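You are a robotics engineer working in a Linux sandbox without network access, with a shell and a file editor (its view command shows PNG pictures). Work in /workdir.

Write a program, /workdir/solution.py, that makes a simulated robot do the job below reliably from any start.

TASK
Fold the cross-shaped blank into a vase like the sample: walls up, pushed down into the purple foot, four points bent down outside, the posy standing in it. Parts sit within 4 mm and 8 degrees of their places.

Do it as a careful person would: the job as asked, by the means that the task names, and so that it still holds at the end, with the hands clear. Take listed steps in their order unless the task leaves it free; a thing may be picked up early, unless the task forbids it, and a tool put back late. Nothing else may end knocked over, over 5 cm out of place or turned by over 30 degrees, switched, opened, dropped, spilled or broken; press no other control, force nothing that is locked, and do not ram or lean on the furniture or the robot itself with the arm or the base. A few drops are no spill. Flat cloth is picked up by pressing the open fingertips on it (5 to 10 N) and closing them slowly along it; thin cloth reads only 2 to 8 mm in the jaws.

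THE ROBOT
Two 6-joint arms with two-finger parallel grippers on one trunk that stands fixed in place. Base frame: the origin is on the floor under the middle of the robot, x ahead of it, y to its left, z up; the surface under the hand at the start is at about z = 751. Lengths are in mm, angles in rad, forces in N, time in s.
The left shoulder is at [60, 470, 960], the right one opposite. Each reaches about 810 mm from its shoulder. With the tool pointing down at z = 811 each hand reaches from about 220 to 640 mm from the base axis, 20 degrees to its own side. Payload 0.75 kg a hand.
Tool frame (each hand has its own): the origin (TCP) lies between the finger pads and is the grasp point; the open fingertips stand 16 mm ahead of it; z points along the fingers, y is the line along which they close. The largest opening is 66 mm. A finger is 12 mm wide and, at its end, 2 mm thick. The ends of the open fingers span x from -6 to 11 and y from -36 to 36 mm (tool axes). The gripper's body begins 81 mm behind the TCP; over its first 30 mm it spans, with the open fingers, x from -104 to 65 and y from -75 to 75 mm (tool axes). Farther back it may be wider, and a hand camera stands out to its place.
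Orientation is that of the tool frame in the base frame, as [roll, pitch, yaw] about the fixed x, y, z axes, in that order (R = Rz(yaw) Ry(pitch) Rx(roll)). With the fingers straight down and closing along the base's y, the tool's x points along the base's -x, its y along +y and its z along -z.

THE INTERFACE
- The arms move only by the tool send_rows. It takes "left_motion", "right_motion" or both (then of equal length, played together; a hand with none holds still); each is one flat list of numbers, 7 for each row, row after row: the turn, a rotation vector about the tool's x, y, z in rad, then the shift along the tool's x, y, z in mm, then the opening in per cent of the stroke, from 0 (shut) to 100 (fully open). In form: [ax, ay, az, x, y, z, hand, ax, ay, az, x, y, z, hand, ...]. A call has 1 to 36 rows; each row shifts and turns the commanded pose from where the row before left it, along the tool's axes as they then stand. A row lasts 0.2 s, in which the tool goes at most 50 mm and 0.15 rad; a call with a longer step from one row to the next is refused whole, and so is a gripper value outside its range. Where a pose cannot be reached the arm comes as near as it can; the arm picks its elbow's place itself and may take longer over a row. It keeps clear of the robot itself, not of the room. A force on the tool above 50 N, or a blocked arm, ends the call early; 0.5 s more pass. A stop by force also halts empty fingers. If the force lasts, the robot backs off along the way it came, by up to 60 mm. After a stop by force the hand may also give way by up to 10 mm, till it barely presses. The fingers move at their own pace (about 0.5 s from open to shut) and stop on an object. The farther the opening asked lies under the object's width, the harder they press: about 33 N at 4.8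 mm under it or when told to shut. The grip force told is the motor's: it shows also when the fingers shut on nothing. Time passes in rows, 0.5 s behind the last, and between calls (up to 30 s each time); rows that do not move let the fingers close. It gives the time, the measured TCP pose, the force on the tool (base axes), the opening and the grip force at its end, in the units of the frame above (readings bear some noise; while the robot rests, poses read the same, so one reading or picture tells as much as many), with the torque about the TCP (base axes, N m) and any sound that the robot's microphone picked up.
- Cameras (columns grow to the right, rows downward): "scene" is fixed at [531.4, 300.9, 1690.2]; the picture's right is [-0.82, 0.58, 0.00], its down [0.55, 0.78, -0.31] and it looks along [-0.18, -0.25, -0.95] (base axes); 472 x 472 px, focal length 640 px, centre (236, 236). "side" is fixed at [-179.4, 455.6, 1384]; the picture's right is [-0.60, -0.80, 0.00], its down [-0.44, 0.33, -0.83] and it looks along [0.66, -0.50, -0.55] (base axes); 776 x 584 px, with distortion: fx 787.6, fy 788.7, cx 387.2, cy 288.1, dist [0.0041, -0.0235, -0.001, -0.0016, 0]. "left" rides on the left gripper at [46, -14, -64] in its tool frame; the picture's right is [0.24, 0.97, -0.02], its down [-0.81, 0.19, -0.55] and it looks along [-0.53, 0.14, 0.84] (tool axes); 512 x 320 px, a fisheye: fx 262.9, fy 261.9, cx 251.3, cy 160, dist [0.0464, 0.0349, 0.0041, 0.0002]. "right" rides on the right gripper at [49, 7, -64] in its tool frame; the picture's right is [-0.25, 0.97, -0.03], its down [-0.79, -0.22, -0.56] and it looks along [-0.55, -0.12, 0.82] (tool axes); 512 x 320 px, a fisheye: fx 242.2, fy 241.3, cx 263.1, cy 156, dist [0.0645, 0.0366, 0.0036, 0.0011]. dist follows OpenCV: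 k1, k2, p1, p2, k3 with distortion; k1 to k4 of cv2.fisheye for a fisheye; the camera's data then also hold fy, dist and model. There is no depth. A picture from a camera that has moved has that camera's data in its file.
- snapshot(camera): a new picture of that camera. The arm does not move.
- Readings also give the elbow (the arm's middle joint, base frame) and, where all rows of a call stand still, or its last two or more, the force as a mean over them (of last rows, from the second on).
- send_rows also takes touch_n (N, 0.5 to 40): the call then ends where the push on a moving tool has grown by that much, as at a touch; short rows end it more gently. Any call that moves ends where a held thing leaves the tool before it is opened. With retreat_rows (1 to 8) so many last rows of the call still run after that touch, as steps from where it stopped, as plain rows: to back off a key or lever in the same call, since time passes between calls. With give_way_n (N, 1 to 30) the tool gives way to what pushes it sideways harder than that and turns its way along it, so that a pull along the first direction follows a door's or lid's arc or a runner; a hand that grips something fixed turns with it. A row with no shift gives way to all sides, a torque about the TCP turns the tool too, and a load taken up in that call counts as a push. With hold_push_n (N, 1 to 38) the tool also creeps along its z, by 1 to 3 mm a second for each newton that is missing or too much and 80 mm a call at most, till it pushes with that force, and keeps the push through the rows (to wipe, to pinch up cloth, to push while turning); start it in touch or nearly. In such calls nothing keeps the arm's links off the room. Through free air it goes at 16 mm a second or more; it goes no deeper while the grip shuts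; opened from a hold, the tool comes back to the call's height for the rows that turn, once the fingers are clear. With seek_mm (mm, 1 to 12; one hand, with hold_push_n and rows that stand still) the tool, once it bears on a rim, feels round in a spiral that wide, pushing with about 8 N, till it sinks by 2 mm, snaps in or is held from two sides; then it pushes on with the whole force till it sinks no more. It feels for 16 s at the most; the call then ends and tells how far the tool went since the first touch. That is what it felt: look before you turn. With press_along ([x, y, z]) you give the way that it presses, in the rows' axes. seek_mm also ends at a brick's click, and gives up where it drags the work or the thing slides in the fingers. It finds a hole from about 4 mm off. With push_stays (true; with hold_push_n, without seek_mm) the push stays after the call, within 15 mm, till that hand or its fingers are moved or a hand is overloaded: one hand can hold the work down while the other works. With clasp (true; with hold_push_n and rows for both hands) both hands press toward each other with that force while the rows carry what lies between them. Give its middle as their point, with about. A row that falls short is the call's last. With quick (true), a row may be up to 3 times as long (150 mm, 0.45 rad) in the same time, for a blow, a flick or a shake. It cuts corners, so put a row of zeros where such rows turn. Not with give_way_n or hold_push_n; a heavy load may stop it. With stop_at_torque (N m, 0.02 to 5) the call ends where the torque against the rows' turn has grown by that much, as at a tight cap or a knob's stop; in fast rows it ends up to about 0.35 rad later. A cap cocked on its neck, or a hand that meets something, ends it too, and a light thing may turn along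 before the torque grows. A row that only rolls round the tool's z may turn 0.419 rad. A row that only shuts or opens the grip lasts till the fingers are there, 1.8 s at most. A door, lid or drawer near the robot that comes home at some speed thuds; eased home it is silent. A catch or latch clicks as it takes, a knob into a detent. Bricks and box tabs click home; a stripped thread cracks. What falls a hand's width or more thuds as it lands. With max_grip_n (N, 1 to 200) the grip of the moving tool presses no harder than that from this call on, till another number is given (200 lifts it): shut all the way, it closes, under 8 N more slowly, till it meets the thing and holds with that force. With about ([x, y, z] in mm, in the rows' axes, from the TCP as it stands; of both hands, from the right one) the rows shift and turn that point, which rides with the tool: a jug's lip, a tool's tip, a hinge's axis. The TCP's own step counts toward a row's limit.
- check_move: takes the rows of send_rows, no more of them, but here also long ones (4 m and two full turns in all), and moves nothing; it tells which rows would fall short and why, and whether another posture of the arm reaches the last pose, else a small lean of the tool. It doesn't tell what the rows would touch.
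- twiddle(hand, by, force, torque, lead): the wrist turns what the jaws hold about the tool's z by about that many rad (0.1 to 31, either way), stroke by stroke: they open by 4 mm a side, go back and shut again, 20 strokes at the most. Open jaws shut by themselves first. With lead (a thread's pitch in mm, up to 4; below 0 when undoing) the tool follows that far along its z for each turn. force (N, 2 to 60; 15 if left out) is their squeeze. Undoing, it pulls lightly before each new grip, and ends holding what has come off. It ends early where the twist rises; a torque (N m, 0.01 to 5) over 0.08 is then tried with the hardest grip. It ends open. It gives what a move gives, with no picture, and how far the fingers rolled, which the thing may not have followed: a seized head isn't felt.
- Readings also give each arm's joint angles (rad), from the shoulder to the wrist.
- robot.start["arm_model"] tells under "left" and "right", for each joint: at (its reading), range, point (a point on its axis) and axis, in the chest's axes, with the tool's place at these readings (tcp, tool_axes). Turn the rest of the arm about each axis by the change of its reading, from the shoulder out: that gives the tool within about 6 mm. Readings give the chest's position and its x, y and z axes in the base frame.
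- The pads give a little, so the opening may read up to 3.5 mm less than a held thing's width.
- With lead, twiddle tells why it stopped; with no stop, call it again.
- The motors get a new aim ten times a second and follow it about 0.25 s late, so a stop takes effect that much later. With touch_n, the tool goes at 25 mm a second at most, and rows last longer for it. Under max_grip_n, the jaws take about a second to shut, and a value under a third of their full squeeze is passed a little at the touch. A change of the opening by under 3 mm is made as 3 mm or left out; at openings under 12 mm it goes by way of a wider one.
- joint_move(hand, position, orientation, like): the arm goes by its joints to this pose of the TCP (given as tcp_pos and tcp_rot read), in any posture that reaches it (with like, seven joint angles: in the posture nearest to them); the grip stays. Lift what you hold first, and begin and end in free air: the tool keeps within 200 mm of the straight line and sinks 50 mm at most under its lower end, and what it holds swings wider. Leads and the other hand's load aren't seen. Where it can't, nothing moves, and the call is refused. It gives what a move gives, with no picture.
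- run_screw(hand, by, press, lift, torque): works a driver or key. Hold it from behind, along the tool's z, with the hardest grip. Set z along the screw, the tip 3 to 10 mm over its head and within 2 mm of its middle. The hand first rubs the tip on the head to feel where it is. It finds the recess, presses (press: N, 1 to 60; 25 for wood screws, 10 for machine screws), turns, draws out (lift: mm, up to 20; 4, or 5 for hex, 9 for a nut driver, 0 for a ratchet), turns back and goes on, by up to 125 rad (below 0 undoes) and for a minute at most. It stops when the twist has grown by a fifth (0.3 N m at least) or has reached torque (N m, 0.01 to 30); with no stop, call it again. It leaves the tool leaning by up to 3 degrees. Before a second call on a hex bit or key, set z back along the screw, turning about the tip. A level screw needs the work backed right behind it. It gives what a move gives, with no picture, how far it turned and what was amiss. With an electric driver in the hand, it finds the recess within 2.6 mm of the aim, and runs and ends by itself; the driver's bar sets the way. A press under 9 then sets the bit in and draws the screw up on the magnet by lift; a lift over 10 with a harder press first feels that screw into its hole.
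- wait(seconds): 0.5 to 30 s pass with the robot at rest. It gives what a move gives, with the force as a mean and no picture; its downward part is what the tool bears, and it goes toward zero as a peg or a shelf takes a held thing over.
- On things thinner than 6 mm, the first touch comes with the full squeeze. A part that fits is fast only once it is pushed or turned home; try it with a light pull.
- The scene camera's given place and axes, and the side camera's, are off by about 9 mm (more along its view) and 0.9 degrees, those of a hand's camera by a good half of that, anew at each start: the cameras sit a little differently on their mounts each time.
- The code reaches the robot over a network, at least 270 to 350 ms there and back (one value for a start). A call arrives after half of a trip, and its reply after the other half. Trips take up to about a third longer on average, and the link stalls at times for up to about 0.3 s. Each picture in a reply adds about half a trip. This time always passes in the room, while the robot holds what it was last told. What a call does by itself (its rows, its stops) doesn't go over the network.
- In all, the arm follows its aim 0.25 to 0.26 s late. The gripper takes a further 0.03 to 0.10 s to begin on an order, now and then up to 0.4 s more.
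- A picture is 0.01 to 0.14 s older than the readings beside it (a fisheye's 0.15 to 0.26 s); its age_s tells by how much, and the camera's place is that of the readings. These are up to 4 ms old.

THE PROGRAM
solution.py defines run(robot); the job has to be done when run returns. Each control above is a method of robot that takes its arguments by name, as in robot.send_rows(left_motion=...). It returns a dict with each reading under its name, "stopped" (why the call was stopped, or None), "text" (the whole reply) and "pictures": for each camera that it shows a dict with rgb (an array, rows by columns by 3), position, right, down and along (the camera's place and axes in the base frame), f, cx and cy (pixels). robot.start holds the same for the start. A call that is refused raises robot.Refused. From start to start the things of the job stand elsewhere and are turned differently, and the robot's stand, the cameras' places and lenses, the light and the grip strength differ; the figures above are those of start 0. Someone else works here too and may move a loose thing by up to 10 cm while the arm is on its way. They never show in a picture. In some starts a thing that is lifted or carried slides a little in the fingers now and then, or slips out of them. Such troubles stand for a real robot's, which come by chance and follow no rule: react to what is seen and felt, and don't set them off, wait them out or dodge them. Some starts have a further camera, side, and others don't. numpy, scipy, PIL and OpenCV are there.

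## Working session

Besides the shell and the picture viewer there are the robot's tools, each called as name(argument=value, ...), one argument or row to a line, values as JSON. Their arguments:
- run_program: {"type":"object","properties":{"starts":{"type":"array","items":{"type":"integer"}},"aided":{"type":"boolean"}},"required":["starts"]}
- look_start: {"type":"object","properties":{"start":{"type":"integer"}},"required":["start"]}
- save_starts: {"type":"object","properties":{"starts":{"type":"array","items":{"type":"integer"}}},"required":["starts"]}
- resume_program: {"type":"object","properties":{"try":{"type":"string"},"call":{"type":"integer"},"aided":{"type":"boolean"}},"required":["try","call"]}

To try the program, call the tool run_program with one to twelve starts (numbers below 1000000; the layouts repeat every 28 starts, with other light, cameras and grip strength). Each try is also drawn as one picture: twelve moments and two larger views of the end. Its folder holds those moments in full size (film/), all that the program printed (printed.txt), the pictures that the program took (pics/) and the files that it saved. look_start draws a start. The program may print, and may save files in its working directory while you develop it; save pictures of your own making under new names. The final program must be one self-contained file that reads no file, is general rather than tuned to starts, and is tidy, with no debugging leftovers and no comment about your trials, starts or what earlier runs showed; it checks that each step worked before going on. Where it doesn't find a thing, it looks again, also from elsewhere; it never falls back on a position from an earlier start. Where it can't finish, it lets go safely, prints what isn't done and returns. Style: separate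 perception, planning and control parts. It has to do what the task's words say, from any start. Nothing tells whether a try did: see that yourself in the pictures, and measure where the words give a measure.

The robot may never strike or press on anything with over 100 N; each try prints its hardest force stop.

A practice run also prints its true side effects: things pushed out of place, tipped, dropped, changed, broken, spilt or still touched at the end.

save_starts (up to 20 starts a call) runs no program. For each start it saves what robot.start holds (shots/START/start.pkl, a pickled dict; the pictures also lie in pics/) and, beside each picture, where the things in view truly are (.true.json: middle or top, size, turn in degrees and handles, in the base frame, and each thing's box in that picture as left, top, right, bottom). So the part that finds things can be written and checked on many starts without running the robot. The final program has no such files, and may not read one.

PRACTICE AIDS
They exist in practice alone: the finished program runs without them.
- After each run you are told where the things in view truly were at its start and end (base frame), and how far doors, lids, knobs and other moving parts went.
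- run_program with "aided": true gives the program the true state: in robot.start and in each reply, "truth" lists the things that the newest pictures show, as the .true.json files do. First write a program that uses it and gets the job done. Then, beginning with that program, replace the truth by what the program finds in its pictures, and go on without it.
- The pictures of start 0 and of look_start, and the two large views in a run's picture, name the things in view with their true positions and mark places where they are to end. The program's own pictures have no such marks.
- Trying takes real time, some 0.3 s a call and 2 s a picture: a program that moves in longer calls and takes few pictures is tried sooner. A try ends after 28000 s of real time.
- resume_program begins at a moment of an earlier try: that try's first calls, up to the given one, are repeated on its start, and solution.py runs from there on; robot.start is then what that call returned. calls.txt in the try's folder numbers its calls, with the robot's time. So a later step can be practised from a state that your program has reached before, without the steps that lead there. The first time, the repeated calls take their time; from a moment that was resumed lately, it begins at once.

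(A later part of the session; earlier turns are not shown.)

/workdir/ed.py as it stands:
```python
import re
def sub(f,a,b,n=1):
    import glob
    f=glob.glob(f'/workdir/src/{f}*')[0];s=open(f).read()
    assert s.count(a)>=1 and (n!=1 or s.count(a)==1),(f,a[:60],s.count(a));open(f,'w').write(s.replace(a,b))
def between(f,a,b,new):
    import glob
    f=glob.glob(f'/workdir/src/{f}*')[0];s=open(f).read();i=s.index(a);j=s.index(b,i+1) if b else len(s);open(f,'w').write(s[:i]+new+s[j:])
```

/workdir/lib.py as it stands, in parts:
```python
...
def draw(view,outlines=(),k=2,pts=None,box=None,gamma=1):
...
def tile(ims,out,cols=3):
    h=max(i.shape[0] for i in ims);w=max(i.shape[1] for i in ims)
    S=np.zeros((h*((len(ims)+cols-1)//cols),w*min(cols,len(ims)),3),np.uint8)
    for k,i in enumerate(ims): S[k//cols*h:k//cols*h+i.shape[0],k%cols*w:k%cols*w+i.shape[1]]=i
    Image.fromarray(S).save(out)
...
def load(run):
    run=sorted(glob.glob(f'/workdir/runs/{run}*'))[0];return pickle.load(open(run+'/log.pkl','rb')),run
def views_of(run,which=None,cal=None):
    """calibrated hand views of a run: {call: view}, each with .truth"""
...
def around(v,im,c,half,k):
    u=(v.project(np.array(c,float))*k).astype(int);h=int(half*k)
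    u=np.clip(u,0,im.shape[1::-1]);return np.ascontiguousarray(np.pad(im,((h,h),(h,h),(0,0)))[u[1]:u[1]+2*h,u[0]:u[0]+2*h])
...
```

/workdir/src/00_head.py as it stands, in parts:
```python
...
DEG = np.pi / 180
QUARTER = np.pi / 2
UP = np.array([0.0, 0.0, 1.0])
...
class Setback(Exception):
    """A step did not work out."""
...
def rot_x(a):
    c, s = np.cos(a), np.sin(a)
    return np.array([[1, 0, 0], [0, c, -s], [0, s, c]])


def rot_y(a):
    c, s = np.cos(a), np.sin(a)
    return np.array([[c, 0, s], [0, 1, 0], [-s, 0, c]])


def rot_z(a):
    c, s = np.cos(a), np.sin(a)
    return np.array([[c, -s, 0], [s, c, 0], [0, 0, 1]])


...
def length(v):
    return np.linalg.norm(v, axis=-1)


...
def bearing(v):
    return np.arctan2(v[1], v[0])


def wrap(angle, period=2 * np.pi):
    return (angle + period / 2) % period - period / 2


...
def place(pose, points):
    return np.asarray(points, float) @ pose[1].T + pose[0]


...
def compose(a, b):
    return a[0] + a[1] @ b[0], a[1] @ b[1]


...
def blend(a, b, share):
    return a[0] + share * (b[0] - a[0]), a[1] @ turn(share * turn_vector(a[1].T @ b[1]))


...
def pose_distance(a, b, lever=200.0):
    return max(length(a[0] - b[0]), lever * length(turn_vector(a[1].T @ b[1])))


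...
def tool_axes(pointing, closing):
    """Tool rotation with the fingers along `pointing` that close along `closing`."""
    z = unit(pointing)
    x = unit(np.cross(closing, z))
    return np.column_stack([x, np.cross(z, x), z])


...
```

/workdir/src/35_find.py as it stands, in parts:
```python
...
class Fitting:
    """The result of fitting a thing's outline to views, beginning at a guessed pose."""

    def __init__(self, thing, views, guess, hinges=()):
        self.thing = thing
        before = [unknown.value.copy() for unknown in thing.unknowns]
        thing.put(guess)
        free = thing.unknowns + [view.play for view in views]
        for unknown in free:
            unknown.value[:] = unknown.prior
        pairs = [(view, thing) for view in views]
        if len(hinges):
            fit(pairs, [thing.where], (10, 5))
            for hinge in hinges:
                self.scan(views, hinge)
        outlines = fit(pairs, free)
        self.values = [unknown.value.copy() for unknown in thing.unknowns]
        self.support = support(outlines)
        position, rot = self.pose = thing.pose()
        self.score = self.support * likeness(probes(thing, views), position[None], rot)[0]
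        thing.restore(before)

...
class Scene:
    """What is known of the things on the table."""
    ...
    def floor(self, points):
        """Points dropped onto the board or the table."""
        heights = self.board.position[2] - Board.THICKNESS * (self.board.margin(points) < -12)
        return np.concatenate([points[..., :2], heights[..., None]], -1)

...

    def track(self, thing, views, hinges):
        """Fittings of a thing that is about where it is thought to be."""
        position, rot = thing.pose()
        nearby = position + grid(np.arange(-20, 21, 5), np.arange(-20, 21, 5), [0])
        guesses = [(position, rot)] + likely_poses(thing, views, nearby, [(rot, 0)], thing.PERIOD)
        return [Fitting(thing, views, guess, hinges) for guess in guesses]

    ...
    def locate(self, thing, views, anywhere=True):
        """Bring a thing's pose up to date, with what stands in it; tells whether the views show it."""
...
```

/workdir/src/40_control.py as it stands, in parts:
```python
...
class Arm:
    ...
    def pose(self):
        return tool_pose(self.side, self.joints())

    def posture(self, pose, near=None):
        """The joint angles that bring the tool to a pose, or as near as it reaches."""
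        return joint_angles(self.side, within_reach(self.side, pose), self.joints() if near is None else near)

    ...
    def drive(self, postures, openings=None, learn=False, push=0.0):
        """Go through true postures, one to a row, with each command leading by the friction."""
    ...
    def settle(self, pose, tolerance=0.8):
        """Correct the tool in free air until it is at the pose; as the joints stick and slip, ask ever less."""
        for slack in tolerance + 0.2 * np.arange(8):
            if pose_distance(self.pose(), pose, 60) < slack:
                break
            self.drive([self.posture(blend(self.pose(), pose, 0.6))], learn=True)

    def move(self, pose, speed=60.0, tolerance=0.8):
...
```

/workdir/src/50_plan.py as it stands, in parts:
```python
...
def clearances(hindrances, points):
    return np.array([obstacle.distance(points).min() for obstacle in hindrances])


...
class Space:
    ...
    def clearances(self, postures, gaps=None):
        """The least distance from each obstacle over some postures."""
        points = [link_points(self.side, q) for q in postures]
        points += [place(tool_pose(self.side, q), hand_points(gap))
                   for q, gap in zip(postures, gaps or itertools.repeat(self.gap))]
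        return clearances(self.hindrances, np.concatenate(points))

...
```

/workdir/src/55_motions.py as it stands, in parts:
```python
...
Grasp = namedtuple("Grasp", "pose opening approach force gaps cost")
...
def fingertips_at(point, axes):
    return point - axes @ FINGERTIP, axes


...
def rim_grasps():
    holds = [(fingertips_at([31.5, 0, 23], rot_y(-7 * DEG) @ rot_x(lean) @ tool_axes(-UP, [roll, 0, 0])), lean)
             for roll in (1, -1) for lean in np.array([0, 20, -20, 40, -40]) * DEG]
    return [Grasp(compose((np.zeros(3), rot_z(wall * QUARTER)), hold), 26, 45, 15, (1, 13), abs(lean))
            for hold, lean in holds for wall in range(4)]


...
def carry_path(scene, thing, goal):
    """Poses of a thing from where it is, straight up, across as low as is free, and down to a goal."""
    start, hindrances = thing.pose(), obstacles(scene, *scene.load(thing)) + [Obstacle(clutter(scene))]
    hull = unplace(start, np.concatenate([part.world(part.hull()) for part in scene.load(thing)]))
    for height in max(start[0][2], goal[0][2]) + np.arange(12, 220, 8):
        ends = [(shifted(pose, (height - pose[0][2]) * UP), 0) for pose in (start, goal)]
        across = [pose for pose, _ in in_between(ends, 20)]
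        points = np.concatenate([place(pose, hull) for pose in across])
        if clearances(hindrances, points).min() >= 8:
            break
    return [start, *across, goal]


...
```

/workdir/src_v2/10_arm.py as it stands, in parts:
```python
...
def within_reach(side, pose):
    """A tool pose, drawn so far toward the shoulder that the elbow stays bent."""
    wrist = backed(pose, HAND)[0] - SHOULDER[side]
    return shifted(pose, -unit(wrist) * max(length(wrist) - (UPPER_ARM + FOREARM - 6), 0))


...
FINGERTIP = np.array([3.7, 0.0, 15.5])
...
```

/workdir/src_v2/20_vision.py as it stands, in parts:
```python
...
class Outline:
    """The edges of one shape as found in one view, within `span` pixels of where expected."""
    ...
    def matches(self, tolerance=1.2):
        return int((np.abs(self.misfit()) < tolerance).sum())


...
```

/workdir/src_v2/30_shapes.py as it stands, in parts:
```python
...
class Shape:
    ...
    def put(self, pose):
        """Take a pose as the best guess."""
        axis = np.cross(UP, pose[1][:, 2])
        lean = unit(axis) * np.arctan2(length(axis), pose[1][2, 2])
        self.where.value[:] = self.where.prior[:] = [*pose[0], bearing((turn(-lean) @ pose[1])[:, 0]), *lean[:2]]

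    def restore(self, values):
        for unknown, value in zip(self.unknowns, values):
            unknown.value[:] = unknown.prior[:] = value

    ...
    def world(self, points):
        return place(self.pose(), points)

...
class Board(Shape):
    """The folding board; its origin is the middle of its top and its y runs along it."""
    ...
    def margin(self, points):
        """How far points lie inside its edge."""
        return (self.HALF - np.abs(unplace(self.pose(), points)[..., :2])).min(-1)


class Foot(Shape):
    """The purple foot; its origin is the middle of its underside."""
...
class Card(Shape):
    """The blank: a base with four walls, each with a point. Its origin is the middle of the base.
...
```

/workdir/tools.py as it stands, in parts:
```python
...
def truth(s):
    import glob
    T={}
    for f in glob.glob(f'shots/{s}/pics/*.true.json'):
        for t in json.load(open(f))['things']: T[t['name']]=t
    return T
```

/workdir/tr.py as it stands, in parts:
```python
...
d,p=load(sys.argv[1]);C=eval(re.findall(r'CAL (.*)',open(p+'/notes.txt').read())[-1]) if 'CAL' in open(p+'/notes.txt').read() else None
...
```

run_program(
  starts=[167,139,195,76,58],
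  aided=true,
)

```text
start 167: the program ran to its end; ended at 987 s after 390 calls; force stops 0; side effects: none; picture: runs/034_start167/film.png
truly, at the start (base frame, mm): purple vase foot middle [320.0, -67.0, 780.0], turned 4.0 degrees; blossom vase blank middle [381.0, 153.0, 792.0], turned 66.0 degrees; paper posy middle [578.0, -77.0, 782.0], turned 81.0 degrees; blossom vase blank back point middle [280.0, 198.0, 792.0], turned to -0.0 degrees (shut -122.0, open 0.0); blossom vase blank back wall middle [323.0, 179.0, 792.0], turned to -0.1 degrees (shut 90.0, open 0.0); blossom vase blank left wall middle [355.0, 95.0, 792.0], turned to -0.2 degrees (shut 90.0, open 0.0); sample vase middle [406.0, -244.0, 859.0], turned -95.0 degrees; blossom vase blank left point middle [335.0, 51.0, 792.0], turned to -0.0 degrees (shut -122.0, open 0.0); blossom vase blank right wall middle [407.0, 210.0, 792.0], turned to -0.1 degrees (shut 90.0, open 0.0); blossom vase blank front wall middle [438.0, 127.0, 792.0], turned to -0.1 degrees (shut 90.0, open 0.0); blossom vase blank right point middle [426.0, 254.0, 792.0], turned to -0.0 degrees (shut -122.0, open 0.0); folding board middle [374.0, 5.0, 772.0], turned -95.0 degrees; blossom vase blank front point middle [482.0, 107.0, 792.0], turned to -0.0 degrees (shut -122.0, open 0.0); crumpled green paper ball middle [558.0, 110.0, 767.0], turned -80.0 degrees; cotton swab middle [622.0, -23.0, 793.0], turned -104.0 degrees; lilac blossom paper middle [617.0, -167.0, 754.0], its own corners [[660.0, -96.0, 754.0], [646.0, -245.0, 754.0], [646.0, -245.0, 755.0], [660.0, -96.0, 754.0]], 52% lying open
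truly, at the end (base frame, mm): purple vase foot middle [328.0, -65.0, 780.0], turned 3.0 degrees; paper posy middle [335.0, -66.0, 853.0], turned 91.0 degrees; wooden plaque middle [458.0, -567.0, 755.0], turned -95.0 degrees; sample vase middle [406.0, -244.0, 859.0], turned -95.0 degrees; bone folder middle [569.0, -472.0, 756.0], turned 9.0 degrees; blossom vase blank front point middle [329.0, -104.0, 837.0], turned to -107.4 degrees (shut -122.0, open 0.0); ink pad lid middle [524.0, -685.0, 769.0], turned to -0.0 degrees (shut 0.0, open 120.0); ink pad middle [526.0, -687.0, 760.0], turned -133.0 degrees
truly, parts that move: blossom vase blank back point turns from -122 (shut) to 0 (open) degrees: -0 at the start, -178 to -0 on the way, -107.3 at the end; blossom vase blank back wall turns from 90 (shut) to 0 (open) degrees: -0.1 at the start, -1.4 to 102.3 on the way, 88.8 at the end; blossom vase blank left wall turns from 90 (shut) to 0 (open) degrees: -0.2 at the start, -1 to 102.3 on the way, 89.4 at the end; blossom vase blank left point turns from -122 (shut) to 0 (open) degrees: -0 at the start, -178 to -0 on the way, -107.4 at the end; blossom vase blank right wall turns from 90 (shut) to 0 (open) degrees: -0.1 at the start, -0.8 to 101.1 on the way, 87.9 at the end; blossom vase blank front wall turns from 90 (shut) to 0 (open) degrees: -0.1 at the start, -0.7 to 101.9 on the way, 88.4 at the end; blossom vase blank right point turns from -122 (shut) to 0 (open) degrees: -0 at the start, -178 to -0 on the way, -107.5 at the end; blossom vase blank front point turns from -122 (shut) to 0 (open) degrees: -0 at the start, -178 to -0 on the way, -107.4 at the end
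The vase is finished.

start 139: the program ran to its end; ended at 1028 s after 407 calls; force stops 0; side effects: none; picture: runs/034_start139/film.png
truly, at the start (base frame, mm): purple vase foot middle [320.0, -67.0, 780.0], turned 4.0 degrees; blossom vase blank middle [381.0, 153.0, 792.0], turned 66.0 degrees; paper posy middle [582.0, -23.0, 782.0], turned 69.0 degrees; blossom vase blank left wall middle [355.0, 95.0, 792.0], turned to -0.2 degrees (shut 90.0, open 0.0); blossom vase blank back wall middle [323.0, 178.0, 792.0], turned to -0.1 degrees (shut 90.0, open 0.0); blossom vase blank left point middle [335.0, 51.0, 792.0], turned to -0.0 degrees (shut -122.0, open 0.0); blossom vase blank back point middle [280.0, 198.0, 792.0], turned to -0.0 degrees (shut -122.0, open 0.0); sample vase middle [406.0, -244.0, 859.0], turned -95.0 degrees; blossom vase blank front wall middle [438.0, 127.0, 792.0], turned to -0.1 degrees (shut 90.0, open 0.0); blossom vase blank right wall middle [407.0, 210.0, 792.0], turned to -0.1 degrees (shut 90.0, open 0.0); blossom vase blank front point middle [482.0, 107.0, 792.0], turned to -0.0 degrees (shut -122.0, open 0.0); blossom vase blank right point middle [426.0, 254.0, 792.0], turned to -0.0 degrees (shut -122.0, open 0.0); folding board middle [374.0, 5.0, 772.0], turned -95.0 degrees; crumpled green paper ball middle [558.0, 110.0, 767.0], turned -80.0 degrees; lilac blossom paper middle [617.0, -166.0, 755.0], its own corners [[662.0, -95.0, 754.0], [645.0, -244.0, 754.0], [644.0, -244.0, 754.0], [662.0, -95.0, 754.0]], 51% lying open; red origami paper middle [615.0, 298.0, 754.0], its own corners [[544.0, 376.0, 754.0], [537.0, 226.0, 757.0], [686.0, 219.0, 754.0], [693.0, 369.0, 757.0]],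 100% lying open
truly, at the end (base frame, mm): purple vase foot middle [318.0, -62.0, 780.0], turned 2.0 degrees; paper posy middle [324.0, -60.0, 853.0], turned 106.0 degrees; wooden plaque middle [458.0, -567.0, 755.0], turned -95.0 degrees; sample vase middle [406.0, -244.0, 859.0], turned -95.0 degrees; bone folder middle [569.0, -472.0, 756.0], turned 9.0 degrees; blossom vase blank front point middle [319.0, -101.0, 837.0], turned to -107.4 degrees (shut -122.0, open 0.0); ink pad lid middle [524.0, -685.0, 769.0], turned to -0.0 degrees (shut 0.0, open 120.0)
truly, parts that move: blossom vase blank left wall turns from 90 (shut) to 0 (open) degrees: -0.2 at the start, -0.6 to 105 on the way, 88.2 at the end; blossom vase blank back wall turns from 90 (shut) to 0 (open) degrees: -0.1 at the start, -0.7 to 104.8 on the way, 89.1 at the end; blossom vase blank left point turns from -122 (shut) to 0 (open) degrees: -0 at the start, -178 to -0 on the way, -107.4 at the end; blossom vase blank back point turns from -122 (shut) to 0 (open) degrees: -0 at the start, -178 to -0 on the way, -107.3 at the end; blossom vase blank front wall turns from 90 (shut) to 0 (open) degrees: -0.1 at the start, -1.1 to 101.3 on the way, 88.2 at the end; blossom vase blank right wall turns from 90 (shut) to 0 (open) degrees: -0.1 at the start, -1.3 to 102.5 on the way, 89.1 at the end; blossom vase blank front point turns from -122 (shut) to 0 (open) degrees: -0 at the start, -178 to -0 on the way, -107.4 at the end; blossom vase blank right point turns from -122 (shut) to 0 (open) degrees: -0 at the start, -178 to -0 on the way, -107.5 at the end
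Setback: something was moved.
The vase is finished.

start 195: the program ran to its end; ended at 1705 s after 599 calls; force stops 0; side effects: none; picture: runs/034_start195/film.png
truly, at the start (base frame, mm): purple vase foot middle [320.0, -67.0, 780.0], turned 4.0 degrees; blossom vase blank middle [381.0, 153.0, 792.0], turned 66.0 degrees; paper posy middle [569.0, -88.0, 782.0], turned 73.0 degrees; wooden plaque middle [417.0, -772.0, 755.0], turned -93.0 degrees; blossom vase blank left point middle [335.0, 51.0, 792.0], turned to -0.0 degrees (shut -122.0, open 0.0); blossom vase blank left wall middle [355.0, 95.0, 792.0], turned to -0.2 degrees (shut 90.0, open 0.0); ink pad lid middle [524.0, -685.0, 769.0], turned to -0.0 degrees (shut 0.0, open 120.0); blossom vase blank back wall middle [323.0, 178.0, 792.0], turned to -0.1 degrees (shut 90.0, open 0.0); blossom vase blank back point middle [280.0, 198.0, 792.0], turned to -0.0 degrees (shut -122.0, open 0.0); rubber stamp middle [527.0, -810.0, 790.0], turned -97.0 degrees; ink pad middle [526.0, -687.0, 760.0], turned -133.0 degrees; wooden plaque middle [458.0, -567.0, 755.0], turned -95.0 degrees; blossom vase blank front wall middle [438.0, 127.0, 792.0], turned to -0.1 degrees (shut 90.0, open 0.0); blossom vase blank right wall middle [407.0, 210.0, 792.0], turned to -0.1 degrees (shut 90.0, open 0.0); folding board middle [374.0, 5.0, 772.0], turned -95.0 degrees; blossom vase blank front point middle [482.0, 107.0, 792.0], turned to -0.0 degrees (shut -122.0, open 0.0)
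truly, at the end (base frame, mm): purple vase foot middle [408.0, -161.0, 780.0], turned -119.0 degrees; blossom vase blank middle [411.0, -169.0, 799.0], turned -129.0 degrees; paper posy middle [569.0, -88.0, 782.0], turned 73.0 degrees; blossom vase blank right point middle [356.0, -214.0, 871.0], turned to 0.0 degrees (shut -122.0, open 0.0); sample vase middle [408.0, -252.0, 859.0], turned -97.0 degrees; blossom vase blank back point middle [461.0, -203.0, 882.0], turned to -17.9 degrees (shut -122.0, open 0.0); blossom vase blank right wall middle [378.0, -200.0, 831.0], turned to 55.6 degrees (shut 90.0, open 0.0); wooden plaque middle [458.0, -567.0, 755.0], turned -95.0 degrees; blossom vase blank back wall middle [443.0, -191.0, 839.0], turned to 55.6 degrees (shut 90.0, open 0.0); bone folder middle [569.0, -472.0, 756.0], turned 9.0 degrees; blossom vase blank front point middle [340.0, -108.0, 844.0], turned to -1.4 degrees (shut -122.0, open 0.0); blossom vase blank front wall middle [369.0, -133.0, 815.0], turned to 49.1 degrees (shut 90.0, open 0.0); ink pad lid middle [524.0, -685.0, 769.0], turned to -0.0 degrees (shut 0.0, open 120.0)
truly, parts that move: blossom vase blank left point turns from -122 (shut) to 0 (open) degrees: -0 at the start, -6.2 to -0 on the way, -1.1 at the end; blossom vase blank left wall turns from 90 (shut) to 0 (open) degrees: -0.2 at the start, -0.3 to 99.9 on the way, 55.5 at the end; ink pad lid turns from 0 (shut) to 120 (open) degrees: -0 at the start, -0 to -0 on the way, -0 at the end; blossom vase blank back wall turns from 90 (shut) to 0 (open) degrees: -0.1 at the start, -0.6 to 103.4 on the way, 55.6 at the end; blossom vase blank back point turns from -122 (shut) to 0 (open) degrees: -0 at the start, -18.5 to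 -0 on the way, -17.9 at the end; blossom vase blank front wall turns from 90 (shut) to 0 (open) degrees: -0.1 at the start, -0.8 to 101.5 on the way, 49.1 at the end; blossom vase blank right wall turns from 90 (shut) to 0 (open) degrees: -0.1 at the start, -1.2 to 99 on the way, 55.6 at the end; blossom vase blank front point turns from -122 (shut) to 0 (open) degrees: -0 at the start, -11.6 to -0 on the way, -1.4 at the end
Setback: the foot was not found.
Setback: the foot was not found.
Setback: the foot was not found.
Setback: the foot was not found.
Setback: no room could be made.
Setback: no room could be made.
Setback: no room could be made.
Setback: no room could be made.
Setback: no room could be made.
Setback: no room could be made.
Setback: no room could be made.
Setback: no room could be made.
Setback: no room could be made.
Setback: the left arm stopped (out of reach).
Setback: neither arm has a free way to the blank.
Setback: neither arm has a free way to the blank.
Setback: neither arm has a free way to the blank.
Setback: neither arm has a free way to the blank.
Setback: neither arm has a free way to the blank.
Setback: neither arm has a free way to the blank.
Setback: the fingers missed the point.
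Not done: blank set in the foot; blank pushed down; four points bent down; posy standing in the vase.

start 76: the program ran to its end; ended at 940 s after 366 calls; force stops 0; side effects: none; picture: runs/034_start76/film.png
truly, at the start (base frame, mm): purple vase foot middle [445.0, 176.0, 781.0], turned -159.0 degrees; blossom vase blank middle [341.0, 290.0, 793.0], turned -69.0 degrees; paper posy middle [331.0, -18.0, 849.0], turned -62.0 degrees; blossom vase blank back point middle [445.0, 330.0, 793.0], turned to -0.0 degrees (shut -122.0, open 0.0); blossom vase blank back wall middle [400.0, 313.0, 793.0], turned to -0.1 degrees (shut 90.0, open 0.0); blossom vase blank left wall middle [319.0, 349.0, 793.0], turned to -0.2 degrees (shut 90.0, open 0.0); sample vase middle [433.0, -98.0, 860.0], turned -84.0 degrees; folding board middle [355.0, 140.0, 774.0], turned -84.0 degrees; blossom vase blank right point middle [380.0, 187.0, 793.0], turned to -0.0 degrees (shut -122.0, open 0.0); blossom vase blank left point middle [301.0, 394.0, 793.0], turned to -0.0 degrees (shut -122.0, open 0.0); blossom vase blank right wall middle [363.0, 231.0, 793.0], turned to -0.2 degrees (shut 90.0, open 0.0); crumpled green paper ball middle [488.0, 444.0, 767.0], turned -34.0 degrees; blossom vase blank front wall middle [282.0, 268.0, 793.0], turned to -0.1 degrees (shut 90.0, open 0.0); blossom vase blank front point middle [237.0, 251.0, 793.0], turned to -0.0 degrees (shut -122.0, open 0.0); beige paper flower middle [681.0, 322.0, 812.0], turned -47.0 degrees; yellow paper flower middle [697.0, 319.0, 810.0], turned -43.0 degrees
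truly, at the end (base frame, mm): purple vase foot middle [420.0, 124.0, 781.0], turned -174.0 degrees; paper posy middle [414.0, 123.0, 854.0], turned -86.0 degrees; crumpled green paper ball middle [488.0, 444.0, 767.0], turned -34.0 degrees; blossom vase blank back point middle [416.0, 162.0, 838.0], turned to -107.4 degrees (shut -122.0, open 0.0); red origami paper middle [526.0, 565.0, 755.0], its own corners [[439.0, 626.0, 755.0], [465.0, 478.0, 758.0], [613.0, 504.0, 755.0], [587.0, 651.0, 758.0]], 100% lying open; wooden plaque middle [528.0, -333.0, 757.0], turned -41.0 degrees; blossom vase blank left point middle [381.0, 120.0, 838.0], turned to -107.5 degrees (shut -122.0, open 0.0); blossom vase blank back wall middle [417.0, 150.0, 804.0], turned to 89.0 degrees (shut 90.0, open 0.0); wooden plaque middle [584.0, -512.0, 757.0], turned -46.0 degrees; blossom vase blank right point middle [458.0, 128.0, 838.0], turned to -107.5 degrees (shut -122.0, open 0.0); blossom vase blank left wall middle [393.0, 121.0, 804.0], turned to 88.3 degrees (shut 90.0, open 0.0); folding board middle [355.0, 140.0, 774.0], turned -84.0 degrees
truly, parts that move: blossom vase blank back point turns from -122 (shut) to 0 (open) degrees: -0 at the start, -178 to -0 on the way, -107.4 at the end; blossom vase blank back wall turns from 90 (shut) to 0 (open) degrees: -0.1 at the start, -0.4 to 108.8 on the way, 89 at the end; blossom vase blank left wall turns from 90 (shut) to 0 (open) degrees: -0.2 at the start, -0.5 to 108 on the way, 88.3 at the end; blossom vase blank right point turns from -122 (shut) to 0 (open) degrees: -0 at the start, -178 to -0 on the way, -107.5 at the end; blossom vase blank left point turns from -122 (shut) to 0 (open) degrees: -0 at the start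, -178 to -0 on the way, -107.5 at the end; blossom vase blank right wall turns from 90 (shut) to 0 (open) degrees: -0.2 at the start, -0.7 to 107.9 on the way, 89 at the end; blossom vase blank front wall turns from 90 (shut) to 0 (open) degrees: -0.1 at the start, -0.5 to 107.9 on the way, 88.2 at the end; blossom vase blank front point turns from -122 (shut) to 0 (open) degrees: -0 at the start, -178 to -0 on the way, -107.4 at the end
The vase is finished.

start 58: the program ran to its end; ended at 1322 s after 597 calls; force stops 0; side effects: none; picture: runs/034_start58/film.png
truly, at the start (base frame, mm): purple vase foot middle [499.0, -54.0, 786.0], turned 78.0 degrees; blossom vase blank middle [534.0, 181.0, 798.0], turned 67.0 degrees; paper posy middle [487.0, -196.0, 854.0], turned 1.0 degrees
truly, at the end (base frame, mm): purple vase foot middle [486.0, -135.0, 786.0], turned 89.0 degrees; blossom vase blank middle [485.0, -135.0, 772.0], turned -91.0 degrees; paper posy middle [458.0, -52.0, 793.0], turned -41.0 degrees; blossom vase blank right point middle [485.0, -174.0, 843.0], turned to -107.5 degrees (shut -122.0, open 0.0); blossom vase blank front point middle [447.0, -134.0, 843.0], turned to -107.4 degrees (shut -122.0, open 0.0); blossom vase blank right wall middle [485.0, -162.0, 809.0], turned to 88.4 degrees (shut 90.0, open 0.0); blossom vase blank back point middle [518.0, -136.0, 856.0], turned to -22.7 degrees (shut -122.0, open 0.0); blossom vase blank front wall middle [459.0, -134.0, 809.0], turned to 88.7 degrees (shut 90.0, open 0.0)
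truly, parts that move: blossom vase blank back point turns from -122 (shut) to 0 (open) degrees: -0 at the start, -34.7 to -0 on the way, -22.7 at the end; blossom vase blank back wall turns from 90 (shut) to 0 (open) degrees: -0.1 at the start, -0.1 to 109 on the way, 88.5 at the end; blossom vase blank right point turns from -122 (shut) to 0 (open) degrees: -0 at the start, -178 to -0 on the way, -107.5 at the end; blossom vase blank right wall turns from 90 (shut) to 0 (open) degrees: -0.2 at the start, -1.5 to 111 on the way, 88.4 at the end; blossom vase blank left point turns from -122 (shut) to 0 (open) degrees: -0 at the start, -178 to -0 on the way, -107.6 at the end; blossom vase blank left wall turns from 90 (shut) to 0 (open) degrees: -0.1 at the start, -1.6 to 109.9 on the way, 88.9 at the end; blossom vase blank front wall turns from 90 (shut) to 0 (open) degrees: -0.1 at the start, -0.3 to 109.7 on the way, 88.7 at the end; blossom vase blank front point turns from -122 (shut) to 0 (open) degrees: -0 at the start, -178 to -0 on the way, -107.4 at the end
Setback: the fingers missed the foot.
Setback: the fingers missed the foot.
Setback: neither arm has a free way to the blank.
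Setback: neither arm has a free way to the blank.
Setback: neither arm has a free way to the blank.
Setback: neither arm has a free way to the blank.
Setback: neither arm has a free way to the blank.
Setback: neither arm has a free way to the blank.
Setback: neither arm has a free way to the blank.
Setback: the right arm stopped (stopped in row 10 (right hand): the held thing left the tool; the commanded pose is now the measured one).
Setback: no room could be made.
Setback: no room could be made.
Setback: no room could be made.
Setback: neither arm has a free way to the posy.
Setback: neither arm has a free way to the posy.
Setback: neither arm has a free way to the posy.
Setback: neither arm has a free way to the posy.
Not done: four points bent down; posy standing in the vase.
```

```bash
cd /workdir && cat > nq.sh <<'E'
# compact notes: RUN from to
grep -v "CAL\|refit" runs/$1/notes.txt | awk -v a=$2 -v b=$3 '{n=substr($1,2,length($1)-2)+0} n>=a&&n<=b' | uniq -f1 | sed -E 's/, /,/g; s/\.[0-9]([],])/\1/g; s/ b\[[^]]*\]//; s/ loc / /' | cut -c1-130
E
bash nq.sh 034_start195 0 50; bash nq.sh 034_start195 125 260
```

```text
[21] #0 0.91 sample [410,-238,760] y-185 t1.5 ERR [6,6,-0] y-0 T0
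[21] #1 0.95 foot [323,-61,762] y-175 t0.3 ERR [3,5,0] y1 T0
[21] #2 0.83 posy [494,-45,775] y126 t84.3 ERR [3,7,-0] y53 T84
[40] cal board [375,11,762] y-4 t0.0 ERR [1,6,1] y1 T0
[40] cal blank [380,159,793] y-23 t0.1 ERR [-0,6,1] y1 T0 B[0,0,0,0,0,0,0,0]
[40] cal foot [323,-61,762] y-175 t0.3 ERR [3,5,1] y1 T0
[40] cal posy [493,-44,776] y122 t84.0 ERR [3,8,1] y49 T84
[47] AT left Fold [-2,39,95,-55,83,47]
[49] shut 0.0 27.7
[129] #10 0.94 blank [385,174,793] y-97 t0.1 ERR [-0,6,1] y1 T0 B[55,53,58,55,0,0,0,0]
[134] AT left Carry [-14,11,113,-39,58,14]
[137] shut 0.0 26.5
[141] #11 0.85 blank [327,-62,814] y-85 t5.4 ERR [3,4,-0] y1 T6 B[55,53,52,55,0,0,0,0]
[156] #12 0.75 foot [317,-57,768] y171 t15.2 ERR [1,9,6] y-13 T0
[156] #13 0.86 blank [323,-61,793] y-85 t0.2 ERR [3,4,-0] y1 T0 B[55,52,53,55,0,0,0,0]
[160] AT left Carry [-51,16,108,-42,31,-23]
[164] shut 0.0 28.6
[168] #14 0.82 blank [316,-58,827] y-99 t0.9 ERR [3,4,-0] y1 T0 B[55,55,52,56,0,0,0,0]
[180] #15 0.88 foot [317,-58,768] y178 t16.7 ERR [3,7,6] y-5 T0
[180] #16 0.87 blank [316,-56,797] y-97 t7.1 ERR [4,4,-0] y1 T7 B[55,55,52,56,0,0,0,0]
[190] AT right Press [58,29,74,0,78,59]
[207] sunk [-0,-1,13]
[211] shut 1.6 0.0
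[223] #17 LOST 0.95 foot [317,-58,768] y178 t16.7 ERR [-52,4,-164] y-33 T49
[223] #18 LOST 0.07 blank [316,-56,797] y-97 t7.1 ERR [-59,4,-159] y-21 T77 B[93,90,43,85,0,17,2,8]
[245] MOVED blank [316,-56,797] y-97 t7.1 ERR [-211,198,-212] y-4 T70 B[90,42,85,93,17,2,8,0]
[245] #19 LOST 0.02 blank [316,-56,797] y-97 t7.1 ERR [-211,198,-212] y-4 T70 B[90,42,85,93,17,2,8,0]
[245] #20 LOST 0.54 foot [317,-58,768] y178 t16.7 ERR [-199,193,-215] y-32 T45
[245] SETBACK the foot was not found
[249] MOVED foot [317,-58,768] y178 t16.7 ERR [-195,252,-277] y-34 T43
[249] #21 LOST 0.49 foot [317,-58,768] y178 t16.7 ERR [-195,252,-277] y-34 T43
[249] MOVED blank [316,-56,797] y-97 t7.1 ERR [-208,257,-275] y-5 T70 B[90,42,85,93,17,2,8,0]
[249] #22 LOST 0.29 blank [316,-56,797] y-97 t7.1 ERR [-208,257,-275] y-5 T70 B[90,42,85,93,17,2,8,0]
[258] #23 LOST 0.89 foot [317,-58,768] y178 t16.7 ERR [-78,58,-116] y29 T37
[258] #24 LOST 0.13 blank [316,-56,797] y-97 t7.1 ERR [-96,64,-110] y16 T11 B[90,42,84,94,17,2,8,0]
```

```bash
cd /workdir && bash nq.sh 034_start58 130 600 | grep -v " blank \[" | head -75
```

```text
[148] AT left Carry [-61,53,58,43,54,113]
[158] shut 0.0 19.3
[158] SETBACK the fingers missed the foot
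[162] MOVED foot [494,-56,770] y-102 t0.6 ERR [-53,-23,2] y-10 T0
[162] #11 0.85 foot [543,-35,771] y-92 t2.2 ERR [-5,-2,3] y0 T0
[162] MOVED posy [480,-192,770] y-3 t0.4 ERR [20,-20,2] y-1 T0
[162] #13 0.90 posy [451,-172,769] y6 t0.3 ERR [-6,-0,1] y8 T0
[171] #14 0.99 foot [543,-36,771] y-93 t0.9 ERR [-4,-2,3] y-1 T0
[184] #16 0.90 posy [453,-171,769] y-6 t0.3 ERR [-6,-0,1] y-4 T0
[194] AT right Carry [37,28,65,-1,87,43]
[199] shut 4.1 14.1
[203] #17 0.87 posy [486,-226,825] y-5 t0.5 ERR [-7,0,4] y-0 T1
[220] #18 0.92 posy [489,-228,771] y-13 t0.5 ERR [-7,-1,3] y-7 T0
[230] AT right Carry [54,49,64,-45,58,-103]
[240] shut 7.8 18.6
[244] #19 1.00 foot [464,-67,782] y-92 t1.0 ERR [-5,-2,2] y-1 T0
[259] #20 0.99 foot [480,-67,770] y-91 t0.6 ERR [-4,-2,2] y-1 T0
[274] AT left Carry [-42,54,58,-42,53,68]
[284] shut 0.0 11.6
[284] SETBACK the fingers missed the foot
[288] MOVED foot [480,-67,770] y-91 t0.6 ERR [-13,35,2] y-13 T0
[288] #21 0.96 foot [488,-104,771] y-78 t0.3 ERR [-5,-1,4] y-0 T0
[297] #22 1.00 foot [488,-104,771] y-78 t1.5 ERR [-5,-1,4] y-0 T0
[304] AT right Carry [49,10,107,-53,52,93]
[309] shut 3.7 24.3
[313] #23 0.90 posy [472,25,816] y15 t0.3 ERR [-6,-1,2] y-2 T1
[331] #24 0.89 posy [473,26,769] y14 t0.2 ERR [-4,-0,1] y-6 T0
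[340] AT right Carry [46,33,85,-23,49,-133]
[347] shut 7.5 15.6
[351] #25 1.00 foot [480,-140,781] y-94 t2.0 ERR [-5,-2,3] y-1 T2
[364] #26 0.99 foot [483,-141,770] y-94 t0.5 ERR [-5,-3,3] y-2 T0
[378] AT left Carry [-16,7,130,92,-34,-23]
[383] shut 0.0 24.4
[388] MOVED posy [473,26,769] y14 t0.2 ERR [22,79,61] y25 T87
[388] #28 0.83 posy [471,22,792] y49 t85.5 ERR [-6,-1,3] y60 T87
[411] #29 0.96 foot [483,-141,770] y-93 t0.7 ERR [-5,-2,2] y-1 T0
[417] #31 0.86 posy [473,22,794] y52 t87.1 ERR [-5,-1,3] y63 T87
[426] AT right Press [38,38,55,0,86,-139]
[439] sunk [-5,-4,-0]
[443] shut 0.0 19.7
[454] #32 0.93 foot [479,-137,770] y-93 t0.4 ERR [-5,-1,3] y-1 T0
[454] MOVED posy [473,22,794] y52 t87.1 ERR [-4,-22,3] y62 T87
[454] #34 0.85 posy [470,44,793] y55 t86.9 ERR [-5,-1,3] y65 T87
[460] #35 0.85 posy [470,43,792] y47 t86.7 ERR [-6,-1,1] y57 T87
[464] AT right Bend [38,41,56,0,83,40]
[472] shut 2.0 24.4
[481] #36 0.94 foot [481,-138,771] y-92 t1.0 ERR [-5,-1,3] y-1 T0
[486] AT right Bend [41,32,72,-11,65,47]
[491] shut 1.7 25.0
[500] #38 0.93 foot [481,-138,770] y-91 t0.9 ERR [-4,-2,2] y-0 T0
[504] AT right Bend [39,40,57,0,83,-49]
[509] shut 2.0 25.0
[518] #40 0.91 foot [480,-137,770] y-92 t0.7 ERR [-5,-2,3] y-1 T0
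[518] SETBACK neither arm has a free way to the blank
[541] AT right Carry [73,41,103,-85,65,54]
[549] shut 15.6 24.9
[550] SETBACK the right arm stopped (stopped in row 10 (right hand): the held thing left the tool; the commanded pose is now the m
[554] MOVED posy [470,43,792] y47 t86.7 ERR [-13,13,2] y88 T87
[554] #42 0.84 posy [516,4,792] y21 t87.4 ERR [-6,-0,2] y62 T87
[563] #43 0.84 posy [517,4,793] y20 t87.2 ERR [-5,-0,3] y61 T87
[563] SETBACK no room could be made
[577] SETBACK neither arm has a free way to the posy
[595] cpu 86
```

```bash
cd /workdir && cat > t.py <<'E'
from lib import *
run='034_start195';d,p=load(run);F=pickle.load(open(p+'/fits.pkl','rb'));calls=F[12][2];V=views_of(run,calls);vs=list(V.values())
f=Foot();f.restore(F[12][0]['foot']);ims=[]
for n in (12,13):
    f.restore(F[n][0]['foot']);O=[Outline(v,f,5) for v in vs];print([(o.matches(),len(o.expected)) for o in O])
    for v in vs:
        sc=v.lens.focal[0]/length(v.pose()[0]-f.position);k=1.9/sc
        ims.append(around(v,draw(v,O,k),f.position+25*UP,80*sc,k))
tile(ims,'v/a.png',4)
E
python t.py; python tr.py 034_start58 145-158 cfpF 2>&1 | cut -c1-170
```

```text
[(19, 28), (22, 25), (6, 6), (38, 74)]
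[(0, 24), (11, 34), (0, 0), (37, 71)]
-13 sr4 tip[289 -464 1059] g14 F[0 -1 1] c[485 -135 772] y-91 t0 f[486 -135 786] y89 t0 p[458 -52 793] y-41 t87
```

View /workdir/v/a.png

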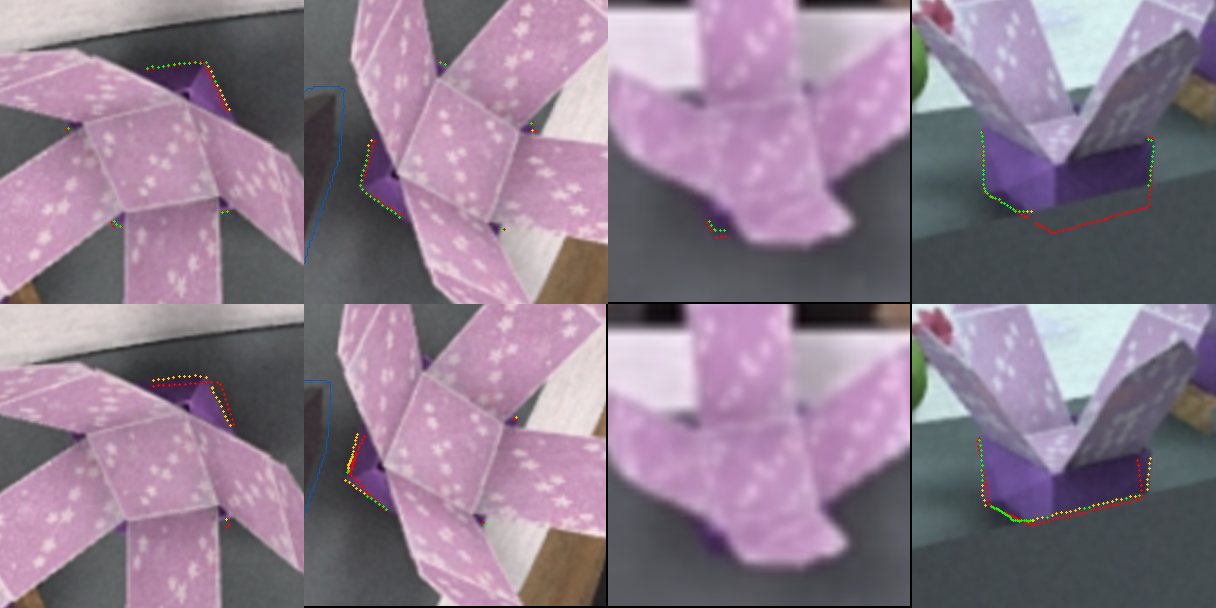

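```bash
cd /workdir && python tr.py 034_start58 "range(145,160)" fpq 2>&1 | cut -c1-170; cat > t.py <<'E'
from lib import *
run='034_start58';d,p=load(run)
ims=[]
for i in (146,148,161,162,376,378,386,388):
    n,k,r=d[i];im=r['pictures'][k['camera']]['rgb'];ims.append(cv2.resize(im,(400,int(400*im.shape[0]/im.shape[1])))[:300])
tile(ims,'v/a.png',4)
print(re.findall(r'CAL (.*)',open(p+'/notes.txt').read())[-1][:330])
E
python t.py
```

```text
145 sl2 tip[473 -24 826] g26 q[-59 53 58 40 54 114] f[499 -54 786] y78 t0 p[487 -196 854] y1 t0
146 left f[499 -54 786] y78 t0 p[487 -196 854] y1 t0
147 scene f[499 -54 786] y78 t0 p[487 -196 854] y1 t0
148 side f[499 -54 786] y78 t0 p[487 -196 854] y1 t0
149 sl9 tip[502 -34 810] g25 q[-57 59 49 40 53 116] f[521 -66 786] y77 t0 p[487 -196 854] y1 t0
150 sl2 tip[503 -34 810] g25 q[-57 59 50 40 52 116] f[521 -66 786] y77 t0 p[487 -196 854] y1 t0
151 sl2 tip[503 -34 810] g26 q[-57 59 50 40 52 116] f[521 -66 786] y77 t0 p[487 -196 854] y1 t0
152 sl2 tip[502 -33 809] g26 q[-57 59 50 40 52 116] f[521 -66 787] y77 t2 p[487 -196 854] y1 t0
153 sl2 tip[501 -33 809] g26 q[-57 59 50 40 53 116] f[520 -65 787] y77 t3 p[487 -196 854] y1 t0
154 sl2 tip[503 -33 809] g26 q[-57 59 50 39 52 116] f[521 -65 786] y77 t1 p[487 -195 854] y1 t0
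155 sl2 tip[503 -32 809] g26 q[-57 59 50 39 52 116] f[521 -65 786] y77 t1 p[487 -195 854] y1 t0
156 sl2 tip[503 -32 809] g26 q[-57 59 50 40 52 116] f[522 -65 786] y77 t1 p[487 -195 854] y1 t0
157 sl2 tip[502 -31 809] g26 q[-57 59 50 40 52 116] f[521 -64 787] y77 t3 p[487 -195 854] y1 t0
158 sl7 tip[499 -15 775] g0 q[-57 61 51 39 53 117] f[572 -48 786] y90 t0 p[488 -194 854] y0 t0
159 sl3 tip[503 -12 776] g14 q[-56 61 51 39 53 117] f[574 -50 786] y90 t0 p[490 -196 854] y0 t0
{'left': ([-0.02667, -0.00129, -0.00119, 0.05401, -0.00307, -0.01447], [-0.03734, -1.31965, -15.6539, -0.00247, -0.0101, -0.00036]), 'right': ([-0.01832, -0.00066, -0.01371, 0.02737, 0.06939, -0.03993], [-6.0963, 3.43327, 1.76274, 0.00525, -0.00161, -0.00904]), 'scene': [4.6467, -11.57513, -15.78112, -0.01027, -0.00951, 0.0203],
```

View /workdir/v/a.png

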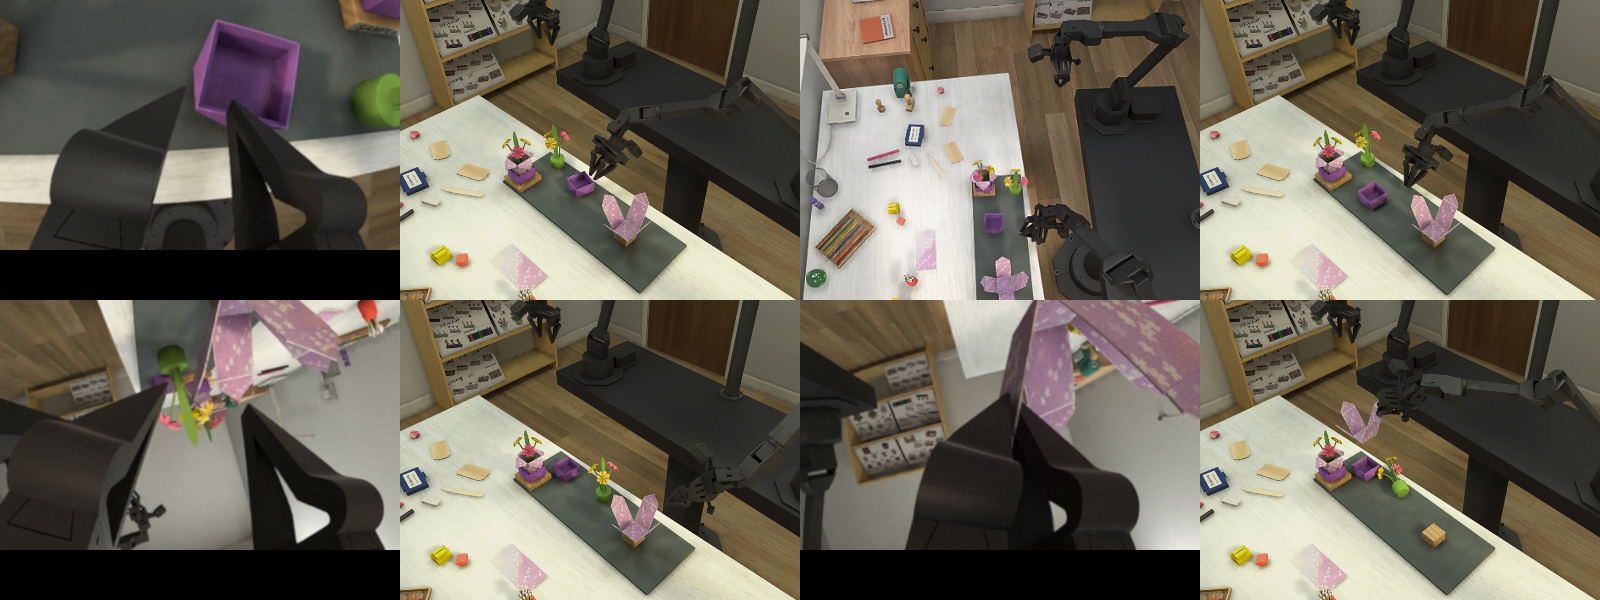

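```bash
cd /workdir && cat > fb.py <<'E'
from lib import *
# refit the foot in recorded aided runs
for run in sys.argv[1:]:
    d,p=load(run);F=[f for f in pickle.load(open(p+'/fits.pkl','rb')) if f[1]=='foot' and len(f[2])<6];V=views_of(run,{c for f in F for c in f[2]});E=[]
    for st,name,calls,a,k in F:
        S=Scene(Board(),Card());S.stand=st['stand']
        for t in (S.board,S.card,S.foot,S.posy,S.sample): t.restore(st[t.NAME])
        vs=[V[c] for c in calls];T=vs[-1].truth['purple vase foot']
        if T['tilt']>3 or S.foot.lean>.1: continue
        ok=S.locate(S.foot,vs,*a,**k);E.append([*(S.foot.world([0,0,18.5])-T['centre']),wrap(S.foot.yaw-T['yaw']*DEG,QUARTER)/DEG,S.foot.lean/DEG])
    E=np.array(E);D=E-np.median(E,0);print(run,len(E),'sd',D.std(0)[:4].round(1),'max',np.abs(D).max(0)[:4].round(1),'tilt',E[:,4].max().round(1))
E
R="034_start195 034_start58 034_start76 034_start139 032_start38 032_start32 032_start40 028_start3 028_start44"
python fb.py $R; python - <<'E'
from ed import *
sub('35','''    """The result of fitting a thing's outline to views, beginning at a guessed pose."""

    def __init__(self, thing, views, guess, hinges=()):
        self.thing = thing
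        before = [unknown.value.copy() for unknown in thing.unknowns]
        thing.put(guess)
''','''    """The result of fitting a thing's outline to views, beginning at a guessed pose.

    A thing that is `grounded` keeps the height and the lean of the guess.
    """

    GROUNDED_SPREAD = (30, 30, 0.15, 15 * DEG, 0.15 * DEG, 0.15 * DEG)

    def __init__(self, thing, views, guess, hinges=(), grounded=False):
        self.thing = thing
        before = [unknown.value.copy() for unknown in thing.unknowns]
        thing.put(guess)
        thing.where.spread[:] = self.GROUNDED_SPREAD if grounded else thing.SPREAD
''')
sub('35','''    def track(self, thing, views, hinges):''','''    def fitting(self, thing, views, guess, hinges):
        """A fitting from a guess; a foot that is well on the board stands flat on it."""
        position, rot = guess
        if thing is self.foot and self.board.margin(position) > 20 and position[2] < self.board.position[2] + 7:
            return Fitting(thing, views, (self.floor(position), rot_z(bearing(rot[:, 0]))), grounded=True)
        return Fitting(thing, views, guess, hinges)

    def track(self, thing, views, hinges):''')
sub('35','return [Fitting(thing, views, guess, hinges) for guess in guesses]','return [self.fitting(thing, views, guess, hinges) for guess in guesses]',2)
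sub('55','''    holds = [(fingertips_at([31.5, 0, 23], rot_y(-7 * DEG) @ rot_x(lean) @ tool_axes(-UP, [roll, 0, 0])), lean)
             for roll in (1, -1) for lean in np.array([0, 20, -20, 40, -40]) * DEG]
    return [Grasp(compose((np.zeros(3), rot_z(wall * QUARTER)), hold), 26, 45, 15, (1, 13), abs(lean))
            for hold, lean in holds for wall in range(4)]
''','''    """Grasps of the empty foot's walls; leaning fingers reach farther along, clear of the corner behind."""
    grasps = []
    for wall, roll, lean in itertools.product(range(4), (1, -1), np.array([0, 20, -20, 40, -40]) * DEG):
        hold = fingertips_at([31.5, 16 * lean, 23], rot_y(-7 * DEG) @ rot_x(lean) @ tool_axes(-UP, [roll, 0, 0]))
        grasps.append(Grasp(compose((np.zeros(3), rot_z(wall * QUARTER)), hold), 26, 45, 15, (1, 13), abs(lean)))
    return grasps
''')
sub('55','''    for height in max(start[0][2], goal[0][2]) + np.arange(12, 220, 8):''','''    wanted = np.clip(clearances(hindrances, np.concatenate([place(start, hull), place(goal, hull)])), 8, 28)
    for height in max(start[0][2], goal[0][2]) + np.arange(12, 240, 8):''')
sub('55','if clearances(hindrances, points).min() >= 8:','if (clearances(hindrances, points) >= wanted).all():')
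sub('40','''        for slack in tolerance + 0.2 * np.arange(8):
            if pose_distance(self.pose(), pose, 60) < slack:
                break
            self.drive([self.posture(blend(self.pose(), pose, 0.6))], learn=True)
''','''        pose, lead = within_reach(self.side, pose), self.lead.copy()
        for slack in tolerance + 0.2 * np.arange(8):
            if pose_distance(self.pose(), pose, 60) < slack:
                return
            self.drive([self.posture(blend(self.pose(), pose, 0.6))], learn=True)
        if pose_distance(self.pose(), pose, 60) > 8:
            self.lead = lead
            raise Setback(f"the {self.side} hand is held up")
''')
E
echo; python fb.py $R; python -c "
from lib import *
g=rim_grasps()[3];print(g.pose[1][:,2],place(g.pose,FINGERTIP))"
```

```text
034_start195 6 sd [1.3 0.9 2.1 5.3] max [ 3.3  2.4  5.6 13.9] tilt 15.1
034_start58 13 sd [0.5 0.4 0.5 0.5] max [1.3 0.7 1.1 1. ] tilt 2.0
034_start76 9 sd [0.3 0.3 0.5 0.4] max [0.7 0.6 0.8 0.6] tilt 1.3
034_start139 10 sd [0.4 0.6 2.7 0.3] max [0.9 1.4 8.7 0.5] tilt 1.5
032_start38 12 sd [18.   4.6  1.   5.1] max [65.  16.5  2.3 18.4] tilt 2.3
032_start32 13 sd [ 6.6 16.8  0.9  4.9] max [24.5 63.2  2.  18.3] tilt 5.6
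032_start40 13 sd [0.3 0.4 0.9 0.4] max [0.4 0.9 2.2 0.9] tilt 2.1
028_start3 9 sd [0.5 0.4 0.6 0.3] max [1.4 0.7 1.3 0.6] tilt 1.6
028_start44 9 sd [1.1 0.5 0.5 0.4] max [2.8 1.  1.1 0.6] tilt 1.1

034_start195 6 sd [0.6 0.7 0.  0.4] max [1.4 1.2 0.  0.8] tilt 0.2
034_start58 13 sd [0.5 0.4 0.4 0.5] max [1.2 0.8 1.1 1. ] tilt 2.0
034_start76 9 sd [0.3 0.3 0.2 0.3] max [0.7 0.7 0.5 0.5] tilt 0.5
034_start139 10 sd [0.6 2.5 9.3 0.3] max [ 1.6  8.4 30.8  0.6] tilt 1.3
032_start38 12 sd [17.9  4.6  0.4  5.1] max [64.9 16.5  1.4 18.3] tilt 1.7
032_start32 13 sd [ 6.6 16.8  0.4  4.9] max [24.5 63.4  1.6 18.3] tilt 5.6
032_start40 13 sd [0.3 0.5 0.3 0.3] max [0.5 0.9 1.2 0.7] tilt 0.9
028_start3 9 sd [0.5 0.4 0.1 0.2] max [1.3 0.9 0.2 0.5] tilt 1.6
028_start44 9 sd [0.9 0.5 0.4 0.3] max [2.8 1.  0.8 0.5] tilt 0.4
[ 0.09  0.64 -0.76] [31.5  11.17 23.  ]
```

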